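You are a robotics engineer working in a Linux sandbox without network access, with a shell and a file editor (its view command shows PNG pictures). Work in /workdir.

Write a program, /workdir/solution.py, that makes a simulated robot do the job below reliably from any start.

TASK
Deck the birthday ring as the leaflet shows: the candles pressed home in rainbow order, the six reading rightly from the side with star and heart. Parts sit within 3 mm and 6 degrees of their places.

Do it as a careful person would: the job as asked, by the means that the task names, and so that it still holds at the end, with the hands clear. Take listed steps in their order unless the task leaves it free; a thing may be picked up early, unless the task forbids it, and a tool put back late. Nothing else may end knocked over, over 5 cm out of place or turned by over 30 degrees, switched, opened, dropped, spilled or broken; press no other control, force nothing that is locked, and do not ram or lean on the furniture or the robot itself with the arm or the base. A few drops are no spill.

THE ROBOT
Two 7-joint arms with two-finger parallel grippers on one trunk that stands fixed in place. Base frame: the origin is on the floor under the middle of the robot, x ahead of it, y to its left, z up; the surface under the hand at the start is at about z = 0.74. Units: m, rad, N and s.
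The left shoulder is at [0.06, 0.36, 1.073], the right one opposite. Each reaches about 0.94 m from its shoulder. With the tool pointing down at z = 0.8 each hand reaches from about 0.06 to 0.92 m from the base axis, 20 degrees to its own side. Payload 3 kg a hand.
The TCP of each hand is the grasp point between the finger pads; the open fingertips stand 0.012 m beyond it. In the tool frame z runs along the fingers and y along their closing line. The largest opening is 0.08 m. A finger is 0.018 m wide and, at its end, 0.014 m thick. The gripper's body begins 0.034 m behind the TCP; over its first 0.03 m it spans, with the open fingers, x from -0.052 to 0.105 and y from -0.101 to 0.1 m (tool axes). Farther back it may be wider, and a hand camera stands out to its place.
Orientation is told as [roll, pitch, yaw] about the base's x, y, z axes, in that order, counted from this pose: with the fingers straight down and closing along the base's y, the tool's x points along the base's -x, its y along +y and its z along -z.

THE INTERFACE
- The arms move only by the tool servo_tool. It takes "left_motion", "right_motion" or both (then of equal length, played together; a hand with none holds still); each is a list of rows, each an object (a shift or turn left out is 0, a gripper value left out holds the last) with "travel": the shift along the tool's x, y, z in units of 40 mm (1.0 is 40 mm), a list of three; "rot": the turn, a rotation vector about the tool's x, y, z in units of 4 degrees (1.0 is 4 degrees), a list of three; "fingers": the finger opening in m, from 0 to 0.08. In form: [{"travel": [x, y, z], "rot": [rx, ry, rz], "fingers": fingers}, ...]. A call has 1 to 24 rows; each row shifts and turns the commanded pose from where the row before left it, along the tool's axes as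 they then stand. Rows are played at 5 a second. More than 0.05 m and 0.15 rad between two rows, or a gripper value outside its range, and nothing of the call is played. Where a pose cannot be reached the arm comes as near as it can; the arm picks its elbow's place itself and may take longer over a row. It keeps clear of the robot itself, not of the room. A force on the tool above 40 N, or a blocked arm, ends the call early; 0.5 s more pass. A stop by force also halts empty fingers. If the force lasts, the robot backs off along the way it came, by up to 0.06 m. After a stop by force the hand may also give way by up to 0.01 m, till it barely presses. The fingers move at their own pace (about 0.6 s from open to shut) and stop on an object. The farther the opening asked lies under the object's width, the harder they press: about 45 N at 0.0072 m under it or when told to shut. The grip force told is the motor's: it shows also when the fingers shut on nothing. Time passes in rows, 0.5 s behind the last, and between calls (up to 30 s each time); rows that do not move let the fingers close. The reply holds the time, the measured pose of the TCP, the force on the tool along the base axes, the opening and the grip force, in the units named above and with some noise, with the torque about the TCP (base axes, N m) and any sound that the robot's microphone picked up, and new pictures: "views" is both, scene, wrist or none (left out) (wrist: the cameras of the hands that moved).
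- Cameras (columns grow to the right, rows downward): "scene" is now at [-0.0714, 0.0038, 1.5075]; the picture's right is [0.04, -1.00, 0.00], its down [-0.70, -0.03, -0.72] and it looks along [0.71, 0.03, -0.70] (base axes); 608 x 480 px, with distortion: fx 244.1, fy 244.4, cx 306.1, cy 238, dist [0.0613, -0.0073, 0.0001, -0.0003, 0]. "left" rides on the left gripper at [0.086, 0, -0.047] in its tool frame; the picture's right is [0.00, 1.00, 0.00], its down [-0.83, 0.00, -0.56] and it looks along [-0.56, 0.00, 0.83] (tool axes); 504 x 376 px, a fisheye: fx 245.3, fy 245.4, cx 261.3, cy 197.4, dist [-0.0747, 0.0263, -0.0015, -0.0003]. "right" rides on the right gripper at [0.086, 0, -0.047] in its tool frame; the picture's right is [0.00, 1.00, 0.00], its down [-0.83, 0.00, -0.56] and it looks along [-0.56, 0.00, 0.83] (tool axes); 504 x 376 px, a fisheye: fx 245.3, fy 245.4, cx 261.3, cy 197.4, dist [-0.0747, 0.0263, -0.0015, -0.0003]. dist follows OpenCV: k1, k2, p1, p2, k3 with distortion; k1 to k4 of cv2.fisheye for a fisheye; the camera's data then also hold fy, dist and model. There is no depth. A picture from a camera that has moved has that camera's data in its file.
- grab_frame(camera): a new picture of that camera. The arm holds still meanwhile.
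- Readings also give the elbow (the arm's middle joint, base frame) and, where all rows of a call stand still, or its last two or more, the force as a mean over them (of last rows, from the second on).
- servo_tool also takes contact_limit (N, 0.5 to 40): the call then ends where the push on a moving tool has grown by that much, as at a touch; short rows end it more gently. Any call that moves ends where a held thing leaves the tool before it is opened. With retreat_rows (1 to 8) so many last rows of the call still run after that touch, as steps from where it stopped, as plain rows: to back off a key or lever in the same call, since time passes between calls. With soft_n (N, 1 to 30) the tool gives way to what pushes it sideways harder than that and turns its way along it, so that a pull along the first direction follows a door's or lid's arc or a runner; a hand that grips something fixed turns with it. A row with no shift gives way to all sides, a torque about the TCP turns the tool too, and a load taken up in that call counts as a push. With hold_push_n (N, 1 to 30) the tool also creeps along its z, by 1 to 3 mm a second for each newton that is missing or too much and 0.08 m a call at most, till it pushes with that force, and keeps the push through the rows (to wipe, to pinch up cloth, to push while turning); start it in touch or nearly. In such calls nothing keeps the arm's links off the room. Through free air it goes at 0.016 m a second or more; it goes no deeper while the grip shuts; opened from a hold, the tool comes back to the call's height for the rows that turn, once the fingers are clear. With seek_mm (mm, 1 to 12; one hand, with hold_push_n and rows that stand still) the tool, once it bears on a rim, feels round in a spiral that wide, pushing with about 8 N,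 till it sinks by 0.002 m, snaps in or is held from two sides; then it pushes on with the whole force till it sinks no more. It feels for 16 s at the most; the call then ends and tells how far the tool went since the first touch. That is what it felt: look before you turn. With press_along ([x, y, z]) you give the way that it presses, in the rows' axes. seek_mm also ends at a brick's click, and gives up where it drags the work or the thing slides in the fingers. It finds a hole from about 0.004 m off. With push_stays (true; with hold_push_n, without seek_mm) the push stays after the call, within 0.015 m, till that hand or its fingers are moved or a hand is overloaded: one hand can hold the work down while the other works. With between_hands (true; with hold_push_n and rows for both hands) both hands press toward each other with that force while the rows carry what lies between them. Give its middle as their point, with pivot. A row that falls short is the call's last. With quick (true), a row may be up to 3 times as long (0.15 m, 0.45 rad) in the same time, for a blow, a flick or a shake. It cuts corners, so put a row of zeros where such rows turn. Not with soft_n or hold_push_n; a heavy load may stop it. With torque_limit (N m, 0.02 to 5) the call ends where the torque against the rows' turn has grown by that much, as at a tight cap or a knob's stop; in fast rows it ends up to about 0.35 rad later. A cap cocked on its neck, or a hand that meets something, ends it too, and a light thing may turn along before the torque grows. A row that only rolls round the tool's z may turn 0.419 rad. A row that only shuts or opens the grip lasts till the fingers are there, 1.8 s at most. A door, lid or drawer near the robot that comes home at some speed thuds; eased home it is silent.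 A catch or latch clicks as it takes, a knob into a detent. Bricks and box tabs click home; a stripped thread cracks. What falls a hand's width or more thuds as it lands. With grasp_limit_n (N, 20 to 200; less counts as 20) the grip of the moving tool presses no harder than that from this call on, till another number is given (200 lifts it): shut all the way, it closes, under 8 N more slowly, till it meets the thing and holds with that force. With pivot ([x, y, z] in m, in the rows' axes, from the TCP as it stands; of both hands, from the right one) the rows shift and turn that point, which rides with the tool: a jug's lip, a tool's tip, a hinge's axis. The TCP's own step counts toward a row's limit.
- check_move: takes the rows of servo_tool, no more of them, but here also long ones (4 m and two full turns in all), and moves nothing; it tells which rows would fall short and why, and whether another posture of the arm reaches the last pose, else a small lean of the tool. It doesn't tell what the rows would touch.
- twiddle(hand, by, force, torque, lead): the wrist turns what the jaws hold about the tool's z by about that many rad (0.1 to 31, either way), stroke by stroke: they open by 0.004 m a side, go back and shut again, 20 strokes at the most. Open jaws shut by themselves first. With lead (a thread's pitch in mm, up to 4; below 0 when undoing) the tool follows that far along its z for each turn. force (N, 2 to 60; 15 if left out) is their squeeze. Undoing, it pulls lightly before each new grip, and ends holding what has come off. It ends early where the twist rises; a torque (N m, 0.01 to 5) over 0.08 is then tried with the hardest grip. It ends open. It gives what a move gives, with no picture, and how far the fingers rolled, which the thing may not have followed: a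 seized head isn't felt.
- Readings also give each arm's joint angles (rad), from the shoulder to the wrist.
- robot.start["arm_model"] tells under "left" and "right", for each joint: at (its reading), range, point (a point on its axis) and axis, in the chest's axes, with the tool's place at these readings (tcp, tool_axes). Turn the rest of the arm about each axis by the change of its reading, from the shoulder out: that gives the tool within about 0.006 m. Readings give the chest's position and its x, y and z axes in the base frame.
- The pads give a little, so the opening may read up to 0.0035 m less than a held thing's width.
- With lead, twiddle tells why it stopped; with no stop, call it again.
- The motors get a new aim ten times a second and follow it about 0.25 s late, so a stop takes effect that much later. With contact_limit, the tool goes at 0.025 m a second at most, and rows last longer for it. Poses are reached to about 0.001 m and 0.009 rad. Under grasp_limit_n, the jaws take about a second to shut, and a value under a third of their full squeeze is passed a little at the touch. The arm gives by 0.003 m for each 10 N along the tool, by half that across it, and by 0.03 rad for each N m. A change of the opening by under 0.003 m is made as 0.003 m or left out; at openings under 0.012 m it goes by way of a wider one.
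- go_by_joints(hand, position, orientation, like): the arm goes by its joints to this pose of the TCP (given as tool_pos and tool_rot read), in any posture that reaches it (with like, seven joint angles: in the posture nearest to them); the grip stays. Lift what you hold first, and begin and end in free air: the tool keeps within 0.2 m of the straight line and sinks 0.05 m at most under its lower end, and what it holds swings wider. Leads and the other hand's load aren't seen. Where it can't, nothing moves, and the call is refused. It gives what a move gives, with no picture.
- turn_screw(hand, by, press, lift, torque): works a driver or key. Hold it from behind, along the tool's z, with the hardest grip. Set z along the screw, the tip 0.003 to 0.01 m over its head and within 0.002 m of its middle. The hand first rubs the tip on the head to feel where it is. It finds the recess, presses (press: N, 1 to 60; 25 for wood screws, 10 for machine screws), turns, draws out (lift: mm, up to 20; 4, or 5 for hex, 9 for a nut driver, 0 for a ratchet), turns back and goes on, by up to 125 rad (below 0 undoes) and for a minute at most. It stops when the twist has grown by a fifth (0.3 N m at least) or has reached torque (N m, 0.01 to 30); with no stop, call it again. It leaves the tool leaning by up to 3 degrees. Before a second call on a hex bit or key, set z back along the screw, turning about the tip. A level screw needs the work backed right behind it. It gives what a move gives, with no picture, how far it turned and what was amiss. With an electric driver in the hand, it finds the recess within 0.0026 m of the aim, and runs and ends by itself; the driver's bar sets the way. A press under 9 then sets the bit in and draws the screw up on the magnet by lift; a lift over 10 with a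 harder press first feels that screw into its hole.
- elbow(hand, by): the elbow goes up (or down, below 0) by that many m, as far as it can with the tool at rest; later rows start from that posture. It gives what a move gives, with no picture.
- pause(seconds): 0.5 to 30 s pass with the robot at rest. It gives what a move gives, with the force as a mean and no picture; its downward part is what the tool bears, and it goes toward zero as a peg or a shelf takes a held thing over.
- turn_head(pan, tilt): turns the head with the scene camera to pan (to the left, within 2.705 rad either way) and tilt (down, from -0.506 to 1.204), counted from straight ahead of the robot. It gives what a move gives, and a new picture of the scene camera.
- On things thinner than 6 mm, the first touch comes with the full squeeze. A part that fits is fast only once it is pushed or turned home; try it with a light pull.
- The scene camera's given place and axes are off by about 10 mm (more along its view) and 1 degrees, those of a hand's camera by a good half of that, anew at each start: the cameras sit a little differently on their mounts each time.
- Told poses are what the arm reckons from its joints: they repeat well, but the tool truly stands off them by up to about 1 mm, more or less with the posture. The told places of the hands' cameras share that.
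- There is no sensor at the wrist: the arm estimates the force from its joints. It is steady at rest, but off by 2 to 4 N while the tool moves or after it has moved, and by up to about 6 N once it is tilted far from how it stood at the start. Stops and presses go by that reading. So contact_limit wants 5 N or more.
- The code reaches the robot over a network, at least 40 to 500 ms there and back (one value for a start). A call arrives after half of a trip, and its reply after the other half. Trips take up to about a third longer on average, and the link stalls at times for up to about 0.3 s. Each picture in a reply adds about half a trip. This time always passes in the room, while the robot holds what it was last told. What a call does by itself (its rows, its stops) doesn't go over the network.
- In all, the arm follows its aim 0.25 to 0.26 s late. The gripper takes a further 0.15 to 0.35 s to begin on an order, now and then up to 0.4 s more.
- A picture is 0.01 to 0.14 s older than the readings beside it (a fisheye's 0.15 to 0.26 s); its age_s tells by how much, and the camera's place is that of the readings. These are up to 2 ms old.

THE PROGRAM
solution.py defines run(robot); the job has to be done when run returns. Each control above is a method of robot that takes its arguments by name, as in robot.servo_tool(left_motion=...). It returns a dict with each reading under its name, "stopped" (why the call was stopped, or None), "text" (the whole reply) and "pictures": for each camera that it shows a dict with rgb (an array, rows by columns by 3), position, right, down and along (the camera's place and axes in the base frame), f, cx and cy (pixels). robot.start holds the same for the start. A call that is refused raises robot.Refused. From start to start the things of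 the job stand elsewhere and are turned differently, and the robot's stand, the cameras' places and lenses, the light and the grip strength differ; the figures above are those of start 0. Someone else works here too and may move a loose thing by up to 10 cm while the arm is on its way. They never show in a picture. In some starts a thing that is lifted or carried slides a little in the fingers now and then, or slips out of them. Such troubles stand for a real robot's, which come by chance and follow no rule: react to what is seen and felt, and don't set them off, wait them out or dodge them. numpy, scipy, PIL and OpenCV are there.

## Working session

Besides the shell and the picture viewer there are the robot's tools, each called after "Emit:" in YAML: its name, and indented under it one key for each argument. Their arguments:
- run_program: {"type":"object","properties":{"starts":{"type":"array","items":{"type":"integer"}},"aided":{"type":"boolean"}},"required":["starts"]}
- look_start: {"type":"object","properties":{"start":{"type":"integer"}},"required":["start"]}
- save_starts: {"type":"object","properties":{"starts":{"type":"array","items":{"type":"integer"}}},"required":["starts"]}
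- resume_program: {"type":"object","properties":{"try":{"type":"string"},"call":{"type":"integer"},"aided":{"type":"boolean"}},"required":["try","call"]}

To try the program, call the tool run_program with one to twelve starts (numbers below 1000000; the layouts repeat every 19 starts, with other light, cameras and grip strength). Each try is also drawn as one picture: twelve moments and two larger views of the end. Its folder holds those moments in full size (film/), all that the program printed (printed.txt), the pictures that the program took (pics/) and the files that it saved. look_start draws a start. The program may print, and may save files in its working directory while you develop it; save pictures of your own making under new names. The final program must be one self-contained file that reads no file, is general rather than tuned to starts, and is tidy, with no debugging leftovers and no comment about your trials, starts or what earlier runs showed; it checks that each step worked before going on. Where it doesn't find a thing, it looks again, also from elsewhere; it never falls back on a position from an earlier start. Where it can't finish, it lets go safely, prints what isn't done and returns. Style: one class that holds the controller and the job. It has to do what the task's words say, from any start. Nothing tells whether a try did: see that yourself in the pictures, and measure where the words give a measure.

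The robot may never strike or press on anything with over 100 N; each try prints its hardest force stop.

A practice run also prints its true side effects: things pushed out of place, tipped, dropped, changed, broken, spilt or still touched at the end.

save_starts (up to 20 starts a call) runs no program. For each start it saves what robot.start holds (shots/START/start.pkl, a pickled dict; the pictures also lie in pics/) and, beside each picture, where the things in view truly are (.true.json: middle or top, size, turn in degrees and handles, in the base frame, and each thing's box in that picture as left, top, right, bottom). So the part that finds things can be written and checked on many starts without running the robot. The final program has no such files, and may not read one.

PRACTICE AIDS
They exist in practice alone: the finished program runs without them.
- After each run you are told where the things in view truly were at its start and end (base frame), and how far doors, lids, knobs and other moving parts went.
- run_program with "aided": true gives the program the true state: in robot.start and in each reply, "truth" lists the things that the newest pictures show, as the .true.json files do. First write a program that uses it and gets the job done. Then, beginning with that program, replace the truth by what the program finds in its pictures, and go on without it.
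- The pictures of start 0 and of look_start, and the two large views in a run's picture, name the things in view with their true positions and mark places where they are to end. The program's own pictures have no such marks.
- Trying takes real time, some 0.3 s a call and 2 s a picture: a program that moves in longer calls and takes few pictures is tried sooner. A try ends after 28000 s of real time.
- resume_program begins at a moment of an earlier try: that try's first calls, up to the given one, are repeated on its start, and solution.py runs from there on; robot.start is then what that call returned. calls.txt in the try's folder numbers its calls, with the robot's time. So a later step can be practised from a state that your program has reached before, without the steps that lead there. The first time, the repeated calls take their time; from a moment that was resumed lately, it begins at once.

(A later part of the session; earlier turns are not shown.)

```bash
cd /workdir && cat dev/build.sh && cat dev/p1_const.py dev/p2_geom.py
```

```text
cd /workdir; cat dev/p[1-5]_*.py > solution.py; [ "$1" = final ] || cat dev/debug.py >> solution.py; python3 -m py_compile solution.py; wc -l solution.py
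"""Decks the birthday ring: six, candles, heart and star, in the leaflet's order.

Poses are 4 x 4 matrices in the base frame, lengths are in metres. A part's frame lies at
the middle of its foot, with z up along it and x across a figure's face. The ring's frame
lies at the middle of its top, with y toward the six.
"""
from types import SimpleNamespace

import cv2
import numpy as np
from scipy.ndimage import gaussian_filter1d
from scipy.spatial.transform import Rotation

HANDS = ("left", "right")
CANDLES = ("red", "orange", "yellow", "green", "blue", "purple")
FIGURES = ("six", "star", "heart")
STEPS = (("six",), ("green", "yellow"), ("blue", "orange"), ("purple", "red"), ("heart", "star"))
# Each part's place, as its angle round the ring in degrees.
PLACES = {"six": 90, "green": 50, "yellow": 130, "blue": 10, "orange": 170,
          "purple": 330, "red": 210, "heart": 290, "star": 250}

TABLE = 0.74
RING_TOP = TABLE + 0.026
FOOT = TABLE + 0.010  # height of a part's foot, in the ring as in its stand
RING_OUTER, RING_INNER, RING_PLACES, BRASS = 0.126, 0.074, 0.100, 0.0168
WORK_AREA = np.array([(0.2, -0.65), (1.1, 0.65)])
SLOT = (0.0105, 0.0043)  # half length and half width
LEAFLET = (0.21, 0.14, 0.265)  # half width, backward lean and height of the standing sheet

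# Chroma (red against blue, green against both) of each material, in light and in shade.
CHROMA = {
    "red": [(0.43, -0.26), (0.52, -0.28)], "orange": [(0.44, -0.02), (0.53, -0.07)],
    "yellow": [(0.31, 0.17), (0.42, 0.14)], "green": [(0.0, 0.30), (0.07, 0.28)],
    "blue": [(-0.41, -0.07), (-0.30, -0.06)], "purple": [(-0.16, -0.20), (-0.04, -0.17)],
    "six": [(-0.33, 0.14), (-0.21, 0.15)], "heart": [(0.11, -0.16), (0.20, -0.19)],
    "wood": [(0.19, 0.02), (0.27, 0.02)], "cloth": [(-0.08, 0.02), (-0.15, -0.01)],
    "grey": [(0.01, 0.0)],
}
CHROMA_BINS = 128

SHOULDERS = {"left": np.array([0.06, 0.36, 1.073]), "right": np.array([0.06, -0.36, 1.073])}
SIDE = {"left": 1, "right": -1}
FLANGE, WRIST_OFFSET = 0.207, 0.088  # from the TCP back to the last joint, and on to the wrist
STRETCH = 0.712  # farthest use of the wrist from the shoulder
SPIN_MIDDLE, SPIN_RANGE = -0.785, 2.6  # usable travel of the last joint
CAMERA = np.array([0.086, 0.0, -0.047])
FINGERS_DOWN = np.diag([-1.0, 1.0, -1.0, 1.0])
TRAVEL_HEIGHT = 0.96  # of the TCP, so that a held part clears the standing ones
ABOVE_PARTS = TABLE + 0.124
OPENING = 0.032
RELAY_COST = 3.0  # of passing a part from hand to hand by way of a free place in the ring
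# How far above its foot a standing part is gripped, and a lying figure by its edges.
GRIP_HEIGHT = {**dict.fromkeys(CANDLES, 0.074), "six": 0.076, "star": 0.058, "heart": 0.057}
WAIST = {"six": 0.045, "star": 0.052, "heart": 0.051}


def pose_at(position=(0, 0, 0), yaw=0.0):
    pose = np.eye(4)
    pose[:2, :2] = [[np.cos(yaw), -np.sin(yaw)], [np.sin(yaw), np.cos(yaw)]]
    pose[:3, 3] = position
    return pose


def twist(x):
    """The pose of a shift x[:3] and a rotation vector x[3:6]."""
    pose = pose_at(x[:3])
    pose[:3, :3] = cv2.Rodrigues(np.array(x[3:6], float))[0]
    return pose


def shifted(pose, by):
    return pose_at(by) @ pose


def carry(pose, points):
    return np.asarray(points) @ pose[:3, :3].T + pose[:3, 3]


def yaw_of(pose):
    return np.arctan2(pose[1, 0], pose[0, 0])


def lean_of(pose):
    return np.arccos(np.clip(pose[2, 2], -1, 1))


def turn_between(a, b):
    """The rotation vector from pose a to pose b, in a's axes."""
    return Rotation.from_matrix(a[:3, :3].T @ b[:3, :3]).as_rotvec()


def distance(a, b):
    return np.linalg.norm(a[:3, 3] - b[:3, 3])


def circle(radius, count, start=0.0, end=2 * np.pi, closed=False):
    angles = np.linspace(start, end, count, endpoint=closed)
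    return radius * np.c_[np.cos(angles), np.sin(angles), np.zeros(count)]


def place_of(name):
    """A part's pose in the ring's frame when it is home."""
    angle = np.radians(PLACES[name])
    return pose_at([RING_PLACES * np.cos(angle), RING_PLACES * np.sin(angle), FOOT - RING_TOP])


def candle_shape(bottom):
    """A candle from that height (mm) up, as convex pieces."""
    profile = [(bottom, 7.5), (35, 7.5), (60, 7.5), (84, 7.5), (89, 6.6), (92, 4.6), (95, 1.3)]
    rims = [(circle(radius, 24) + [0, 0, height]) / 1000 for height, radius in profile]
    return [np.vstack(rims[a:b]) for a, b in ((0, 2), (1, 3), (2, 7))]


def figure_shape(name):
    """The painted part of a figure, as convex pieces; its outline is given in mm."""
    def arc(x, z, radius, start, end, count):
        return circle(radius, count, np.radians(start), np.radians(end), True)[:, :2] + [x, z]

    outlines = [[(-10, 18), (10, 18), (10, 30), (-10, 30)]]
    if name == "six":
        outlines += [np.vstack([arc(0, 45, 25, a, a + 30, 4), arc(0, 45, 11, a, a + 30, 2)])
                     for a in range(0, 360, 30)]
        spine = [(-18, 45), (-17.5, 56), (-14.3, 68), (-8.3, 79), (0.3, 88.2), (12, 95)]
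        dots = [arc(x, z, 7, 0, 342, 20) for x, z in spine]
        outlines += [np.vstack(pair) for pair in zip(dots, dots[1:])]
    elif name == "heart":
        half = np.vstack([arc(12, 51.3, 15, -40, 143, 16), [(0, 27), (10, 27)]])
        outlines += [half, half * [-1, 1]]
    else:
        tips, notches = arc(0, 44, 27, 90, 378, 5), arc(0, 44, 14, 54, 414, 6)
        outlines += [[tips[i], notches[i], (0, 44), notches[i + 1]] for i in range(5)]
    return [np.array([(x, y, z) for y in (-4, 4) for x, z in outline]) / 1000
            for outline in outlines]


def ring_edges():
    """Points on the edges of the ring's top, the way off the wood at each, and which are rims."""
    out = circle(1, 120)
    points, ways = [out * RING_OUTER, out * RING_INNER], [out, -out]
    for name in PLACES:
        middle = place_of(name)[:3, 3] * [1, 1, 0]
        if name in CANDLES:
            points.append(middle + circle(BRASS, 28) + [0, 0, 0.0006])
            ways.append(-circle(1, 28))
        else:
            for side in (-1, 1):
                points.append([middle + [t * SLOT[0], side * SLOT[1], 0]
                               for t in np.linspace(-0.7, 0.7, 6)])
                ways.append([(0, -side, 0)] * 6)
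    points = np.vstack(points)
    return points, np.vstack(ways), np.arange(len(points)) < 2 * len(out)


def chroma_tables():
    """For each material, how likely it is at each quantised chroma."""
    axis = np.linspace(-0.8, 0.8, CHROMA_BINS)
    x, y = np.meshgrid(axis, axis, indexing="ij")
    weights = {name: sum(np.exp(-((x - a) ** 2 + (y - b) ** 2) / (2 * 0.06 ** 2)) for a, b in tones)
               for name, tones in CHROMA.items()}
    total = sum(weights.values()) + 1e-4
    tables = {name: (w / total).astype(np.float32).ravel() for name, w in weights.items()}
    tables["star"] = tables["yellow"]
    tables["painted"] = sum(tables[name] for name in PLACES if name != "star")
    return tables


FREE_SHAPES = {name: candle_shape(0) if name in CANDLES else figure_shape(name) for name in PLACES}
SEATED_SHAPES = {**FREE_SHAPES, **{name: candle_shape(17.5) for name in CANDLES}}
RING_POINTS, RING_WAYS, RING_RIMS = ring_edges()
LIKELIHOOD = chroma_tables()
```

```bash
cd /workdir && cat dev/p3_vision.py dev/p4_arm.py
```

```text
def make_view(picture, mount):
    """A picture with its camera, whose told pose is corrected by the twist `mount`."""
    told = pose_at(picture["position"])
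    axes = np.array([picture["right"], picture["down"], picture["along"]]).T
    told[:3, :3] = Rotation.from_matrix(axes).as_matrix()
    rgb = np.asarray(picture["rgb"], np.float32)
    r, g, b = cv2.split(cv2.GaussianBlur(rgb, (0, 0), 0.7))
    chroma = np.array([r - b, (2 * g - r - b) / np.sqrt(3)]) / (r + g + b + 8)
    bins = np.round((np.clip(chroma, -0.8, 0.8) / 1.6 + 0.5) * (CHROMA_BINS - 1)).astype(int)
    view = SimpleNamespace(
        rgb=rgb, code=bins[0] * CHROMA_BINS + bins[1], maps={}, told=told, pose=told @ twist(mount),
        focal=np.array([picture["f"], picture["fy"]]), fisheye=picture["model"] == "fisheye",
        centre=np.array([picture["cx"], picture["cy"]]), dist=np.array(picture["dist"], float))
    rows, columns = np.indices(rgb.shape[:2])
    valid = np.zeros(rgb.shape[:2], bool)
    valid[3:-3, 3:-3] = True
    if view.fisheye:
        valid &= np.hypot(columns - view.centre[0], rows - view.centre[1]) < 0.94 * view.focal[0]
    fingers = (rows > 0.6 * len(rows)) * view.fisheye * likeness(view, "grey")
    view.valid = valid.astype(np.float32)
    view.open = (view.valid * (1 - fingers)).astype(np.float32)
    return view


def likeness(view, material):
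    if material not in view.maps:
        view.maps[material] = LIKELIHOOD[material][view.code]
    return view.maps[material]


def lens(view, t):
    """The lens's stretch at an angle (fisheye) or a tangent (else) off its axis."""
    terms = view.dist[:4] if view.fisheye else view.dist[:2]
    return 1 + sum(k * t ** (2 * i + 2) for i, k in enumerate(terms))


def project(view, points):
    local = (points - view.pose[:3, 3]) @ view.pose[:3, :3]
    off = np.hypot(local[..., 0], local[..., 1]) + 1e-9
    t = np.minimum(np.arctan2(off, local[..., 2]), 1.5 if view.fisheye else 1.15)
    t = t if view.fisheye else np.tan(t)
    return local[..., :2] * (t * lens(view, t) / off)[..., None] * view.focal + view.centre


def on_level(view, pixel, height):
    """Where a pixel's ray meets that height within the work area, or None."""
    x = (pixel - view.centre) / view.focal
    t = off = np.linalg.norm(x) + 1e-9
    for _ in range(10):
        t = off / lens(view, t)
    t = t if view.fisheye else np.arctan(t)
    ray = view.pose[:3, :3] @ np.r_[x / off * np.sin(t), np.cos(t)]
    spot = view.pose[:3, 3] + ray * (height - view.pose[2, 3]) / min(ray[2], -1e-6)
    return spot if (WORK_AREA[0] < spot[:2]).all() and (spot[:2] < WORK_AREA[1]).all() else None


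def sample(image, pixels):
    """Image values at a two-dimensional array of pixels; zero outside."""
    pixels = pixels.astype(np.float32)
    return cv2.remap(image, pixels[..., 0], pixels[..., 1], cv2.INTER_LINEAR)


def solve(residuals, x, slack, scale):
    """Robust least squares on pixel residuals, with x held near zero within `slack`."""
    for _ in range(6):
        r = residuals(x)
        jacobian = np.array([(residuals(x + 1e-5 * e) - r) / 1e-5 for e in np.eye(len(x))])
        weighted = jacobian / (scale ** 2 + r ** 2) / 4
        x = x - np.linalg.solve(weighted @ jacobian.T + np.diag(slack ** -2.0),
                                weighted @ r + x / slack ** 2)
    return x


def silhouette(view, shape, pose):
    """A shape's mask in a window of the picture, the window, and its pieces' outlines."""
    pixels = np.split(project(view, carry(pose, np.vstack(shape))).astype(np.float32),
                      np.cumsum([len(piece) for piece in shape])[:-1])
    low, high = np.vstack(pixels).min(0), np.vstack(pixels).max(0)
    pad = 4 + 0.15 * (high - low).max()
    size = np.array(view.valid.shape[::-1])
    low = np.clip(low - pad, 0, size - 2).astype(int)
    high = np.clip(high + pad, low + 2, size).astype(int)
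    mask = np.zeros(3 * (high - low)[::-1], np.uint8)
    hulls = [cv2.convexHull(p, returnPoints=False)[:, 0] for p in pixels]
    for p, hull in zip(pixels, hulls):
        cv2.fillConvexPoly(mask, np.round((p[hull] - low) * 3 + 1).astype(np.int32), 255)
    mask = cv2.resize(mask, tuple(high - low), interpolation=cv2.INTER_AREA) / np.float32(255)
    return mask, np.s_[low[1]:high[1], low[0]:high[0]], pixels, hulls


def overlap(views, name, shape, pose):
    """How well a part at that pose explains its colour in the views, from 0 to 1."""
    total, weight = 0.0, 0.15
    for view in views:
        mask, window, _, _ = silhouette(view, shape, pose)
        own = likeness(view, name)[window] * view.valid[window]
        other = view.open[window] * np.clip(1 - likeness(view, "painted")[window], 0, 1)
        hit, miss = (own * mask).sum(), (other * mask).sum()
        seen = (hit + miss) / (mask.sum() + 20)
        total += seen * hit / (own.sum() + miss + 1)
        weight += seen
    return total / weight


def part_edges(view, shape, pose):
    """Points of a shape on its outline in a view, with the outline's outward normals."""
    mask, window, pixels, hulls = silhouette(view, shape, pose)
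    points, normals = [], []
    for piece, p, hull in zip(shape, pixels, hulls):
        for a, b in zip(hull, np.roll(hull, -1)):
            step = p[b] - p[a]
            length = np.linalg.norm(step) + 1e-6
            count = int(min(length, 300) / 2.5) + 1
            points += [piece[a] + (piece[b] - piece[a]) * (i + 0.5) / count for i in range(count)]
            normals += [np.array([step[1], -step[0]]) / length] * count
    points, normals = np.array(points), np.array(normals)
    at = project(view, carry(pose, points))
    beyond = at + 2.0 * normals - [window[1].start, window[0].start]
    free = np.nonzero(sample(mask, beyond[None])[0] < 0.15)[0]
    free = free[np.unique(np.round(at[free] / 2), axis=0, return_index=True)[1]]
    return points[free], normals[free]


def ring_edges_in(view, pose):
    """The ring's edge points that stand out in a view, with their normals off the wood."""
    points, ways = carry(pose, RING_POINTS), RING_WAYS @ pose[:3, :3].T
    at = project(view, points)
    along = project(view, points + 1e-4 * np.cross(pose[:3, 2], ways)) - at
    normals = along[:, ::-1] * [1, -1] / (np.linalg.norm(along, axis=1)[:, None] + 1e-12)
    normals *= np.sign(((project(view, points + 1e-4 * ways) - at) * normals).sum(1))[:, None]
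    shown = ((view.pose[:3, 3] - points) * ways).sum(1) < 0
    shown |= ~RING_RIMS
    return RING_POINTS[shown], normals[shown]


def match_edges(view, name, shape, pose, reach):
    """Finds the edges of a part or the ring within `reach` pixels of where that pose puts them."""
    if name == "ring":
        points, normals = ring_edges_in(view, pose)
        own = likeness(view, "wood")
        signal = own * view.rgb[..., 2]
    else:
        points, normals = part_edges(view, shape, pose)
        signal = own = likeness(view, name)
    if len(points) == 0:
        return points, normals, normals, 0
    steps = np.arange(-reach - 3, reach + 3.1, 0.5)
    at = project(view, carry(pose, points))
    lines = at[:, None] + steps[:, None] * normals[:, None]
    slope = np.linalg.norm(gaussian_filter1d(sample(view.rgb, lines), 1.4, 1, order=1), axis=2)
    level, own = sample(signal, lines), sample(own * view.valid, lines)
    fall = 1 - level[:, 10:] / (level[:, :-10] + 1e-3)
    gate = (own[:, :-10] > 0.5) & (fall > 0.25) & (sample(view.valid, lines)[:, 10:] > 0.9)
    before, middle, after = slope[:, 4:-6], slope[:, 5:-5], slope[:, 6:-4]
    strength = middle * gate * (middle >= before) * (middle > after)
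    best = np.arange(len(points)), strength.argmax(1)
    found = strength[best] > 1.5
    bend = np.minimum(before[best] - 2 * middle[best] + after[best], -1e-6)
    offset = steps[5:-5][best[1]] + 0.25 * (before[best] - after[best]) / bend
    expected = sample(view.open, at[None])[0] > 0.5
    return points[found], (at + offset[:, None] * normals)[found], normals[found], expected.sum()


def edge_errors(view, pose, match):
    points, pixels, normals, _ = match
    return ((project(view, carry(pose, points)) - pixels) * normals).sum(1)


def refine(views, name, shape, pose, slack, prior=None, pivot=(0, 0, 0), reaches=(6, 3, 2)):
    """Fits a pose to edges, within `slack` of the prior; gives it with the share of edges met."""
    hinge, back = (pose if prior is None else prior) @ pose_at(pivot), pose_at(-np.array(pivot))
    start = pose @ pose_at(pivot)
    x = np.r_[(np.linalg.inv(hinge) @ start)[:3, 3], turn_between(hinge, start)]

    def errors(y):
        return np.concatenate([edge_errors(view, hinge @ twist(y) @ back, match)
                               for view, match in zip(views, matches)])

    for reach in reaches:
        matches = [match_edges(view, name, shape, hinge @ twist(x) @ back, reach) for view in views]
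        x = solve(errors, x, np.array(slack), reach / 4)
    met = (np.abs(errors(x)) < 1.0).sum() / (sum(match[3] for match in matches) + 20)
    return hinge @ twist(x) @ back, met


def level_map(view, image, height, xs, ys):
    x, y = np.meshgrid(xs, ys, indexing="ij")
    return sample(image, project(view, np.stack([x, y, np.full_like(x, height)], -1)))


def search_ring(view):
    """The ring's rough pose in one view: a wooden annulus, turned so that its places fit."""
    xs, ys = (np.arange(low, high, 0.004) for low, high in WORK_AREA.T)
    clear = view.open * (1 - likeness(view, "painted"))
    wood = level_map(view, clear * (2 * likeness(view, "wood") - 1), RING_TOP, xs, ys)
    radius = np.hypot(*np.mgrid[-38:39, -38:39]) * 0.004
    kernel = np.where((radius > RING_INNER) & (radius < RING_OUTER), 1.0, -0.8 * (radius < 0.15))
    score = np.minimum(cv2.filter2D(wood, -1, kernel),
                       2.5 * cv2.filter2D(wood, -1, np.maximum(kernel, 0)))
    i, j = np.unravel_index(score.argmax(), score.shape)
    pose, _ = refine([view], "ring", None, pose_at([xs[i], ys[j], RING_TOP]),
                     [0.01, 0.01, 0.02, 0.01, 0.01, 1e-4], reaches=(24, 12, 5))
    turns = [pose @ pose_at(yaw=yaw) for yaw in np.radians(np.arange(0, 40, 2.0))]
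    pose = max(turns, key=lambda turned: places_met(view, turned))
    turns = [pose @ pose_at(yaw=yaw) for yaw in np.radians(np.arange(0, 360, 40))]
    return max(turns, key=lambda turned: places_met(view, turned))


def places_met(view, pose):
    """How many edge points of the ring's sockets and slots are found where that pose puts them."""
    match = match_edges(view, "ring", None, pose, 2)
    inside = np.abs(np.hypot(match[0][:, 0], match[0][:, 1]) - RING_PLACES) < 0.02
    return np.exp(-edge_errors(view, pose, match)[inside] ** 2 / 4).sum()


def fit_mount(views, poses):
    """The camera's mounting twist and the ring's pose, from the ring as fitted in each view."""
    matches = [match_edges(view, "ring", None, pose, 2) for view, pose in zip(views, poses)]
    flat = pose_at([*np.median([p[:2, 3] for p in poses], 0), RING_TOP], yaw_of(poses[0]))

    def errors(x):
        for view in views:
            view.pose = view.told @ twist(x[:6])
        return [edge_errors(view, flat @ twist(x[6:]), m) for view, m in zip(views, matches)]

    x = np.zeros(12)
    slack = np.array([0.01, 0.01, 0.02, 0.03, 0.03, 0.03, 0.1, 0.1, 1e-4, 1e-4, 1e-4, 1.0])
    for scale in (10, 2, 0.7):
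        x = solve(lambda y: np.concatenate(errors(y)), x, slack, scale)
    return x[:6], flat @ twist(x[6:]), [np.median(np.abs(e)) for e in errors(x)]


def search_part(views, name, shape, postures, near=None, taken=None):
    """The pose that best explains a part's colour: `near`, or a posture at a blob not `taken`."""
    middle = (np.vstack(shape).min(0) + np.vstack(shape).max(0)) / 2
    guesses = [] if near is None else [near]
    spots = []
    for view in views:
        _, _, stats, centres = cv2.connectedComponentsWithStats(
            (likeness(view, name) * view.valid > 0.5).astype(np.uint8))
        for blob in 1 + np.argsort(-stats[1:, cv2.CC_STAT_AREA])[:5]:
            spot = on_level(view, centres[blob], carry(postures[0], middle)[2])
            if (stats[blob, cv2.CC_STAT_AREA] > 15 and spot is not None
                    and all(np.linalg.norm(spot - other) > 0.008 for other in spots)):
                spots.append(spot)
                guesses += [shifted(p, spot - carry(p, middle)) for p in postures]
    guesses = [p for p in guesses if taken is None or distance(p, taken) > 0.03]
    scored = sorted(((overlap(views, name, shape, p), p) for p in guesses), key=lambda s: -s[0])
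    best = (0.0, None)
    for score, pose in scored[:4]:
        for step in (0.008, 0.004, 0.002, 0.001):
            for _ in range(6):
                centre = carry(pose, middle)
                trials = [shifted(pose, way) for way in circle(step, 6)]
                if len(postures) > 1:
                    trials += [pose_at(centre, turn * step) @ shifted(pose, -centre) for turn in (-30, 30)]
                scores = [overlap(views, name, shape, trial) for trial in trials]
                if max(scores) <= score:
                    break
                score, pose = max(scores), trials[np.argmax(scores)]
        if score > best[0]:
            best = (score, pose)
    return best[1], best[0]


def leaflet_face(across, up):
    """Points of the leaflet's face in its own frame: mid lower edge, x away from the reader."""
    _, depth, height = LEAFLET
    share = np.asarray(up) / np.hypot(depth, height)
    return np.stack(np.broadcast_arrays(depth * share, across, TABLE + height * share), -1)


def leaflet_scores(view, guesses, margin):
    """For rows of x, y and yaw: how well pale paper ends at the leaflet's outline there."""
    half, slant = LEAFLET[0], np.hypot(*LEAFLET[1:])
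    t = np.linspace(0.05, 0.95, 10)
    across, up, flat = (2 * t - 1) * half, t * slant, np.ones_like(t)
    points = np.stack([leaflet_face(np.r_[across, across, flat * (half - m), flat * (m - half)],
                                    np.r_[flat * m, flat * (slant - m), up, up])
                       for m in (margin, -margin)]).reshape(-1, 3)
    x, y, yaw = guesses.T[..., None]
    cos, sin = np.cos(yaw), np.sin(yaw)
    pixels = project(view, np.stack(np.broadcast_arrays(
        x + cos * points[:, 0] - sin * points[:, 1], y + sin * points[:, 0] + cos * points[:, 1],
        points[:, 2]), -1))
    paper = view.rgb.min(2) * np.clip(1 - likeness(view, "wood") - likeness(view, "painted"), 0, 1)
    inside, outside = np.split(sample(paper, pixels), 2, axis=1)
    seen = np.minimum(*np.split(sample(view.open, pixels), 2, axis=1))
    return (seen * np.clip((inside - outside) / (inside + outside + 40), -0.2, 0.2)).mean(1) / 0.2


def fit_leaflet(views, pose):
    """The leaflet's pose near a rough one, narrowed down by its outline in the views."""
    guesses = np.array([[*pose[:2, 3], yaw_of(pose)]])
    for step, margin in ((0.015, 0.014), (0.006, 0.008), (0.002, 0.004)):
        around = np.mgrid[-2:3, -2:3, -2:3].reshape(3, -1).T * [step, step, 3 * step]
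        guesses = (guesses[:, None] + around).reshape(-1, 3)
        scores = sum(leaflet_scores(view, guesses, margin) for view in views)
        guesses = guesses[np.argsort(-scores, kind="stable")[:3]]
    return pose_at([*guesses[0, :2], 0], guesses[0, 2])


def search_leaflet(view):
    guesses = np.mgrid[0.5:1.15:0.02, -0.5:0.51:0.02, -0.8:0.81:0.1].reshape(3, -1).T
    scores = np.concatenate([leaflet_scores(view, some, 0.014) for some in np.array_split(guesses, 8)])
    x, y, yaw = guesses[scores.argmax()]
    return fit_leaflet([view], pose_at([x, y, 0], yaw))


def tool_pose(position, heading=0.0, tilt=0.0):
    """Fingers down with the camera facing `heading`, then tipped that way by `tilt`."""
    return pose_at(position, heading) @ twist([0, 0, 0, 0, -tilt, 0]) @ FINGERS_DOWN


def bearing(hand, point):
    x, y = (point - SHOULDERS[hand])[:2]
    return np.arctan2(y, x)


def wrapped(angle):
    return (angle + np.pi) % (2 * np.pi) - np.pi


def arm_state(hand, pose):
    """How far the wrist is from the shoulder, and the last joint from its middle, at a tool pose."""
    x, y, z = (pose[:3, 3] - SHOULDERS[hand]) @ pose[:3, :3] - [0, 0, FLANGE]
    spin = wrapped(SIDE[hand] * np.arctan2(-y, -x) - SPIN_MIDDLE)
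    return np.hypot(z, np.hypot(x, y) - WRIST_OFFSET), spin


def within_reach(hand, pose):
    stretch, spin = arm_state(hand, pose)
    return 0.3 < stretch < STRETCH and abs(spin) < SPIN_RANGE


def way_between(hand, start, goal, step=0.04, turn=0.12):
    """Tool poses along a straight way, turning the way round that the last joint allows."""
    headings = [np.arctan2(-pose[0, 1], pose[1, 1]) for pose in (start, goal)]
    swing = wrapped(headings[1] - headings[0])
    needed = (SIDE[hand] * (arm_state(hand, goal)[1] - arm_state(hand, start)[1])
              + bearing(hand, goal[:3, 3]) - bearing(hand, start[:3, 3]))
    swing += 2 * np.pi * np.round((needed - swing) / (2 * np.pi))
    rest = turn_between(pose_at(yaw=swing) @ start, goal)
    count = int(max(distance(start, goal) / step, (abs(swing) + np.linalg.norm(rest)) / turn)) + 1
    poses = []
    for t in np.arange(1, count + 1) / count:
        poses.append(pose_at(yaw=t * swing) @ start @ twist([0, 0, 0, *(t * rest)]))
        poses[-1][:3, 3] = (1 - t) * start[:3, 3] + t * goal[:3, 3]
    return poses


def rows_along(poses):
    """Rows for servo_tool that lead from the first tool pose through the others."""
    return [{"travel": ((np.linalg.inv(a) @ b)[:3, 3] / 0.04).tolist(),
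             "rot": (np.degrees(turn_between(a, b)) / 4).tolist()} for a, b in zip(poses, poses[1:])]


def hand_boxes(opening):
    """The hand as boxes in the tool frame: their middles and half sizes."""
    half = opening / 2
    boxes = np.array([
        [(-0.010, half, -0.008), (0.010, half + 0.015, 0.012)],  # fingertips
        [(-0.010, -half - 0.015, -0.008), (0.010, -half, 0.012)],
        [(-0.012, half, -0.034), (0.012, half + 0.03, -0.008)],  # fingers
        [(-0.012, -half - 0.03, -0.034), (0.012, -half, -0.008)],
        [(-0.021, -0.101, -0.064), (0.021, 0.101, -0.034)],  # palm
        [(-0.034, -0.104, -0.11), (0.034, 0.104, -0.058)],
        [(-0.056, -0.045, -0.11), (-0.02, 0.045, -0.044)],  # bulge opposite the camera
        [(0.066, -0.022, -0.085), (0.108, 0.022, -0.040)],  # camera and its bracket
        [(0.02, -0.022, -0.115), (0.09, 0.022, -0.058)],
        [(-0.065, -0.065, -0.27), (0.065, 0.065, -0.11)],  # wrist
    ])
    return boxes.mean(1), (boxes[:, 1] - boxes[:, 0]) / 2


def clearance(pose, opening, obstacles):
    """The hand's least distance from balls given as rows of x, y, z and radius."""
    middles, halves = hand_boxes(opening)
    local = (obstacles[:, :3] - pose[:3, 3]) @ pose[:3, :3]
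    near = np.abs(local - [0, 0, -0.11]).max(1) < 0.22
    gaps = np.abs(local[near, None] - middles) - halves
    apart = np.linalg.norm(np.maximum(gaps, 0), axis=2) + np.minimum(gaps.max(2), 0)
    lowest = carry(pose, middles)[:, 2] - halves @ np.abs(pose[2, :3])
    return min((apart - obstacles[near, 3:]).min(initial=0.05), lowest[2:].min() - TABLE)


def part_balls(name, pose):
    if name in CANDLES:
        points, radius = np.linspace([0, 0, 0.0075], [0, 0, 0.0875], 11), 0.0075
    else:
        points, radius = np.vstack(FREE_SHAPES[name]) * [1, 0, 1], 0.002
        points = points[np.unique(np.round(points / 0.005), axis=0, return_index=True)[1]]
    return np.c_[carry(pose, points), np.full(len(points), radius)]


def ring_balls(pose):
    points = np.vstack([circle(0.087, 40), circle(0.113, 50)]) - [0, 0, 0.013]
    return np.c_[carry(pose, points), np.full(len(points), 0.014)]


def leaflet_balls(pose):
    across, up = np.mgrid[-1:1:15j, 0:1:11j].reshape(2, -1)
    points = leaflet_face(across * LEAFLET[0], up * np.hypot(*LEAFLET[1:]))
    return np.c_[carry(pose, points), np.full(len(points), 0.028)]


def raised(pose):
    return shifted(pose, [0, 0, max(TRAVEL_HEIGHT - pose[2, 3], 0)])


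def pose_cost(hand, pose, opening, obstacles):
    """How awkward it is to lower the hand to this pose; infinite where it can't be done."""
    if not (within_reach(hand, pose) and within_reach(hand, raised(pose))):
        return np.inf
    room = min(clearance(pose, opening, obstacles), clearance(raised(pose), opening, obstacles))
    if room < 0.003:
        return np.inf
    stretch, spin = arm_state(hand, pose)
    return (2 * max(1 - room / 0.012, 0) ** 2 + 1.5 * (max(stretch - 0.67, 0) / 0.04) ** 2
            + 0.1 * abs(spin + SPIN_MIDDLE) + (spin / SPIN_RANGE) ** 8)


def symmetries(name):
    """The turns about its own axis that leave a part looking the same."""
    count = 24 if name in CANDLES else 1 if name == "six" else 2
    return [pose_at(yaw=2 * np.pi * i / count) for i in range(count)]


def postures(name, lying):
    """The ways a part may stand in a hole, or lie on the table."""
    turns = [pose_at(yaw=yaw) for yaw in np.radians(np.arange(0, 360, 15))]
    if not lying:
        count = len(turns) // len(symmetries(name))
        return [shifted(turn, [0, 0, FOOT]) for turn in turns[:count]]
    if name in CANDLES:
        return [turn @ twist([0, 0, TABLE + 0.0075, 0, np.pi / 2, 0]) for turn in turns]
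    sides = (1, -1) if name == "six" else (1,)
    return [turn @ twist([0, 0, TABLE + 0.004, side * np.pi / 2, 0, 0])
            for turn in turns for side in sides]


def best_setting(hand, name, place, grip, ring, obstacles):
    """The cost and the part's pose in the ring's frame for setting it at a place with that grip."""
    options = []
    for turn in symmetries(place):
        tool = ring @ place_of(place) @ turn @ grip
        facing = (ring[:3, 3] - tool[:3, 3]) @ tool[:3, 0] / RING_PLACES
        cost = pose_cost(hand, tool, opening_for(name, grip), obstacles) + 0.15 * facing
        options.append((cost, place_of(place) @ turn))
    return min(options, key=lambda option: option[0])


def by_edges(name, grip):
    return name in FIGURES and abs(grip[0, 1]) > 0.7


def opening_for(name, grip):
    return 0.076 if by_edges(name, grip) else OPENING


def plan_transfer(name, pose, place, ring, obstacles):
    """The best hand and grip (the tool's pose in the part's frame) to bring a part to a place."""
    lying = lean_of(pose) > 0.8
    flat = lying and name in FIGURES
    point = [0, 0, WAIST[name] if flat else GRIP_HEIGHT[name]]
    turns = symmetries(name)[::12] if lying and name in CANDLES else symmetries(name)
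    at_pick = np.vstack([obstacles, part_balls(name, pose)])
    best = SimpleNamespace(cost=np.inf)
    for tilt in sorted(np.radians(np.arange(-60, 61, 5)), key=abs):
        lean_cost = ((abs(tilt) - 0.75 * lying) / 0.35) ** 2
        for hand in HANDS if lean_cost < best.cost else ():
            for heading in np.pi * (np.arange(2 if name == "six" else 1) + flat / 2):
                grip = tool_pose(point, heading, tilt)
                picks = [pose_cost(hand, pose @ turn @ grip, opening_for(name, grip), at_pick)
                         for turn in turns]
                if min(picks) < best.cost:
                    grip = turns[np.argmin(picks)] @ grip
                    cost, seat = best_setting(hand, name, place, grip, ring, obstacles)
                    cost += lean_cost + min(picks)
                    if cost < best.cost:
                        best = SimpleNamespace(cost=cost, hand=hand, grip=grip, place=place, seat=seat)
    return best
```

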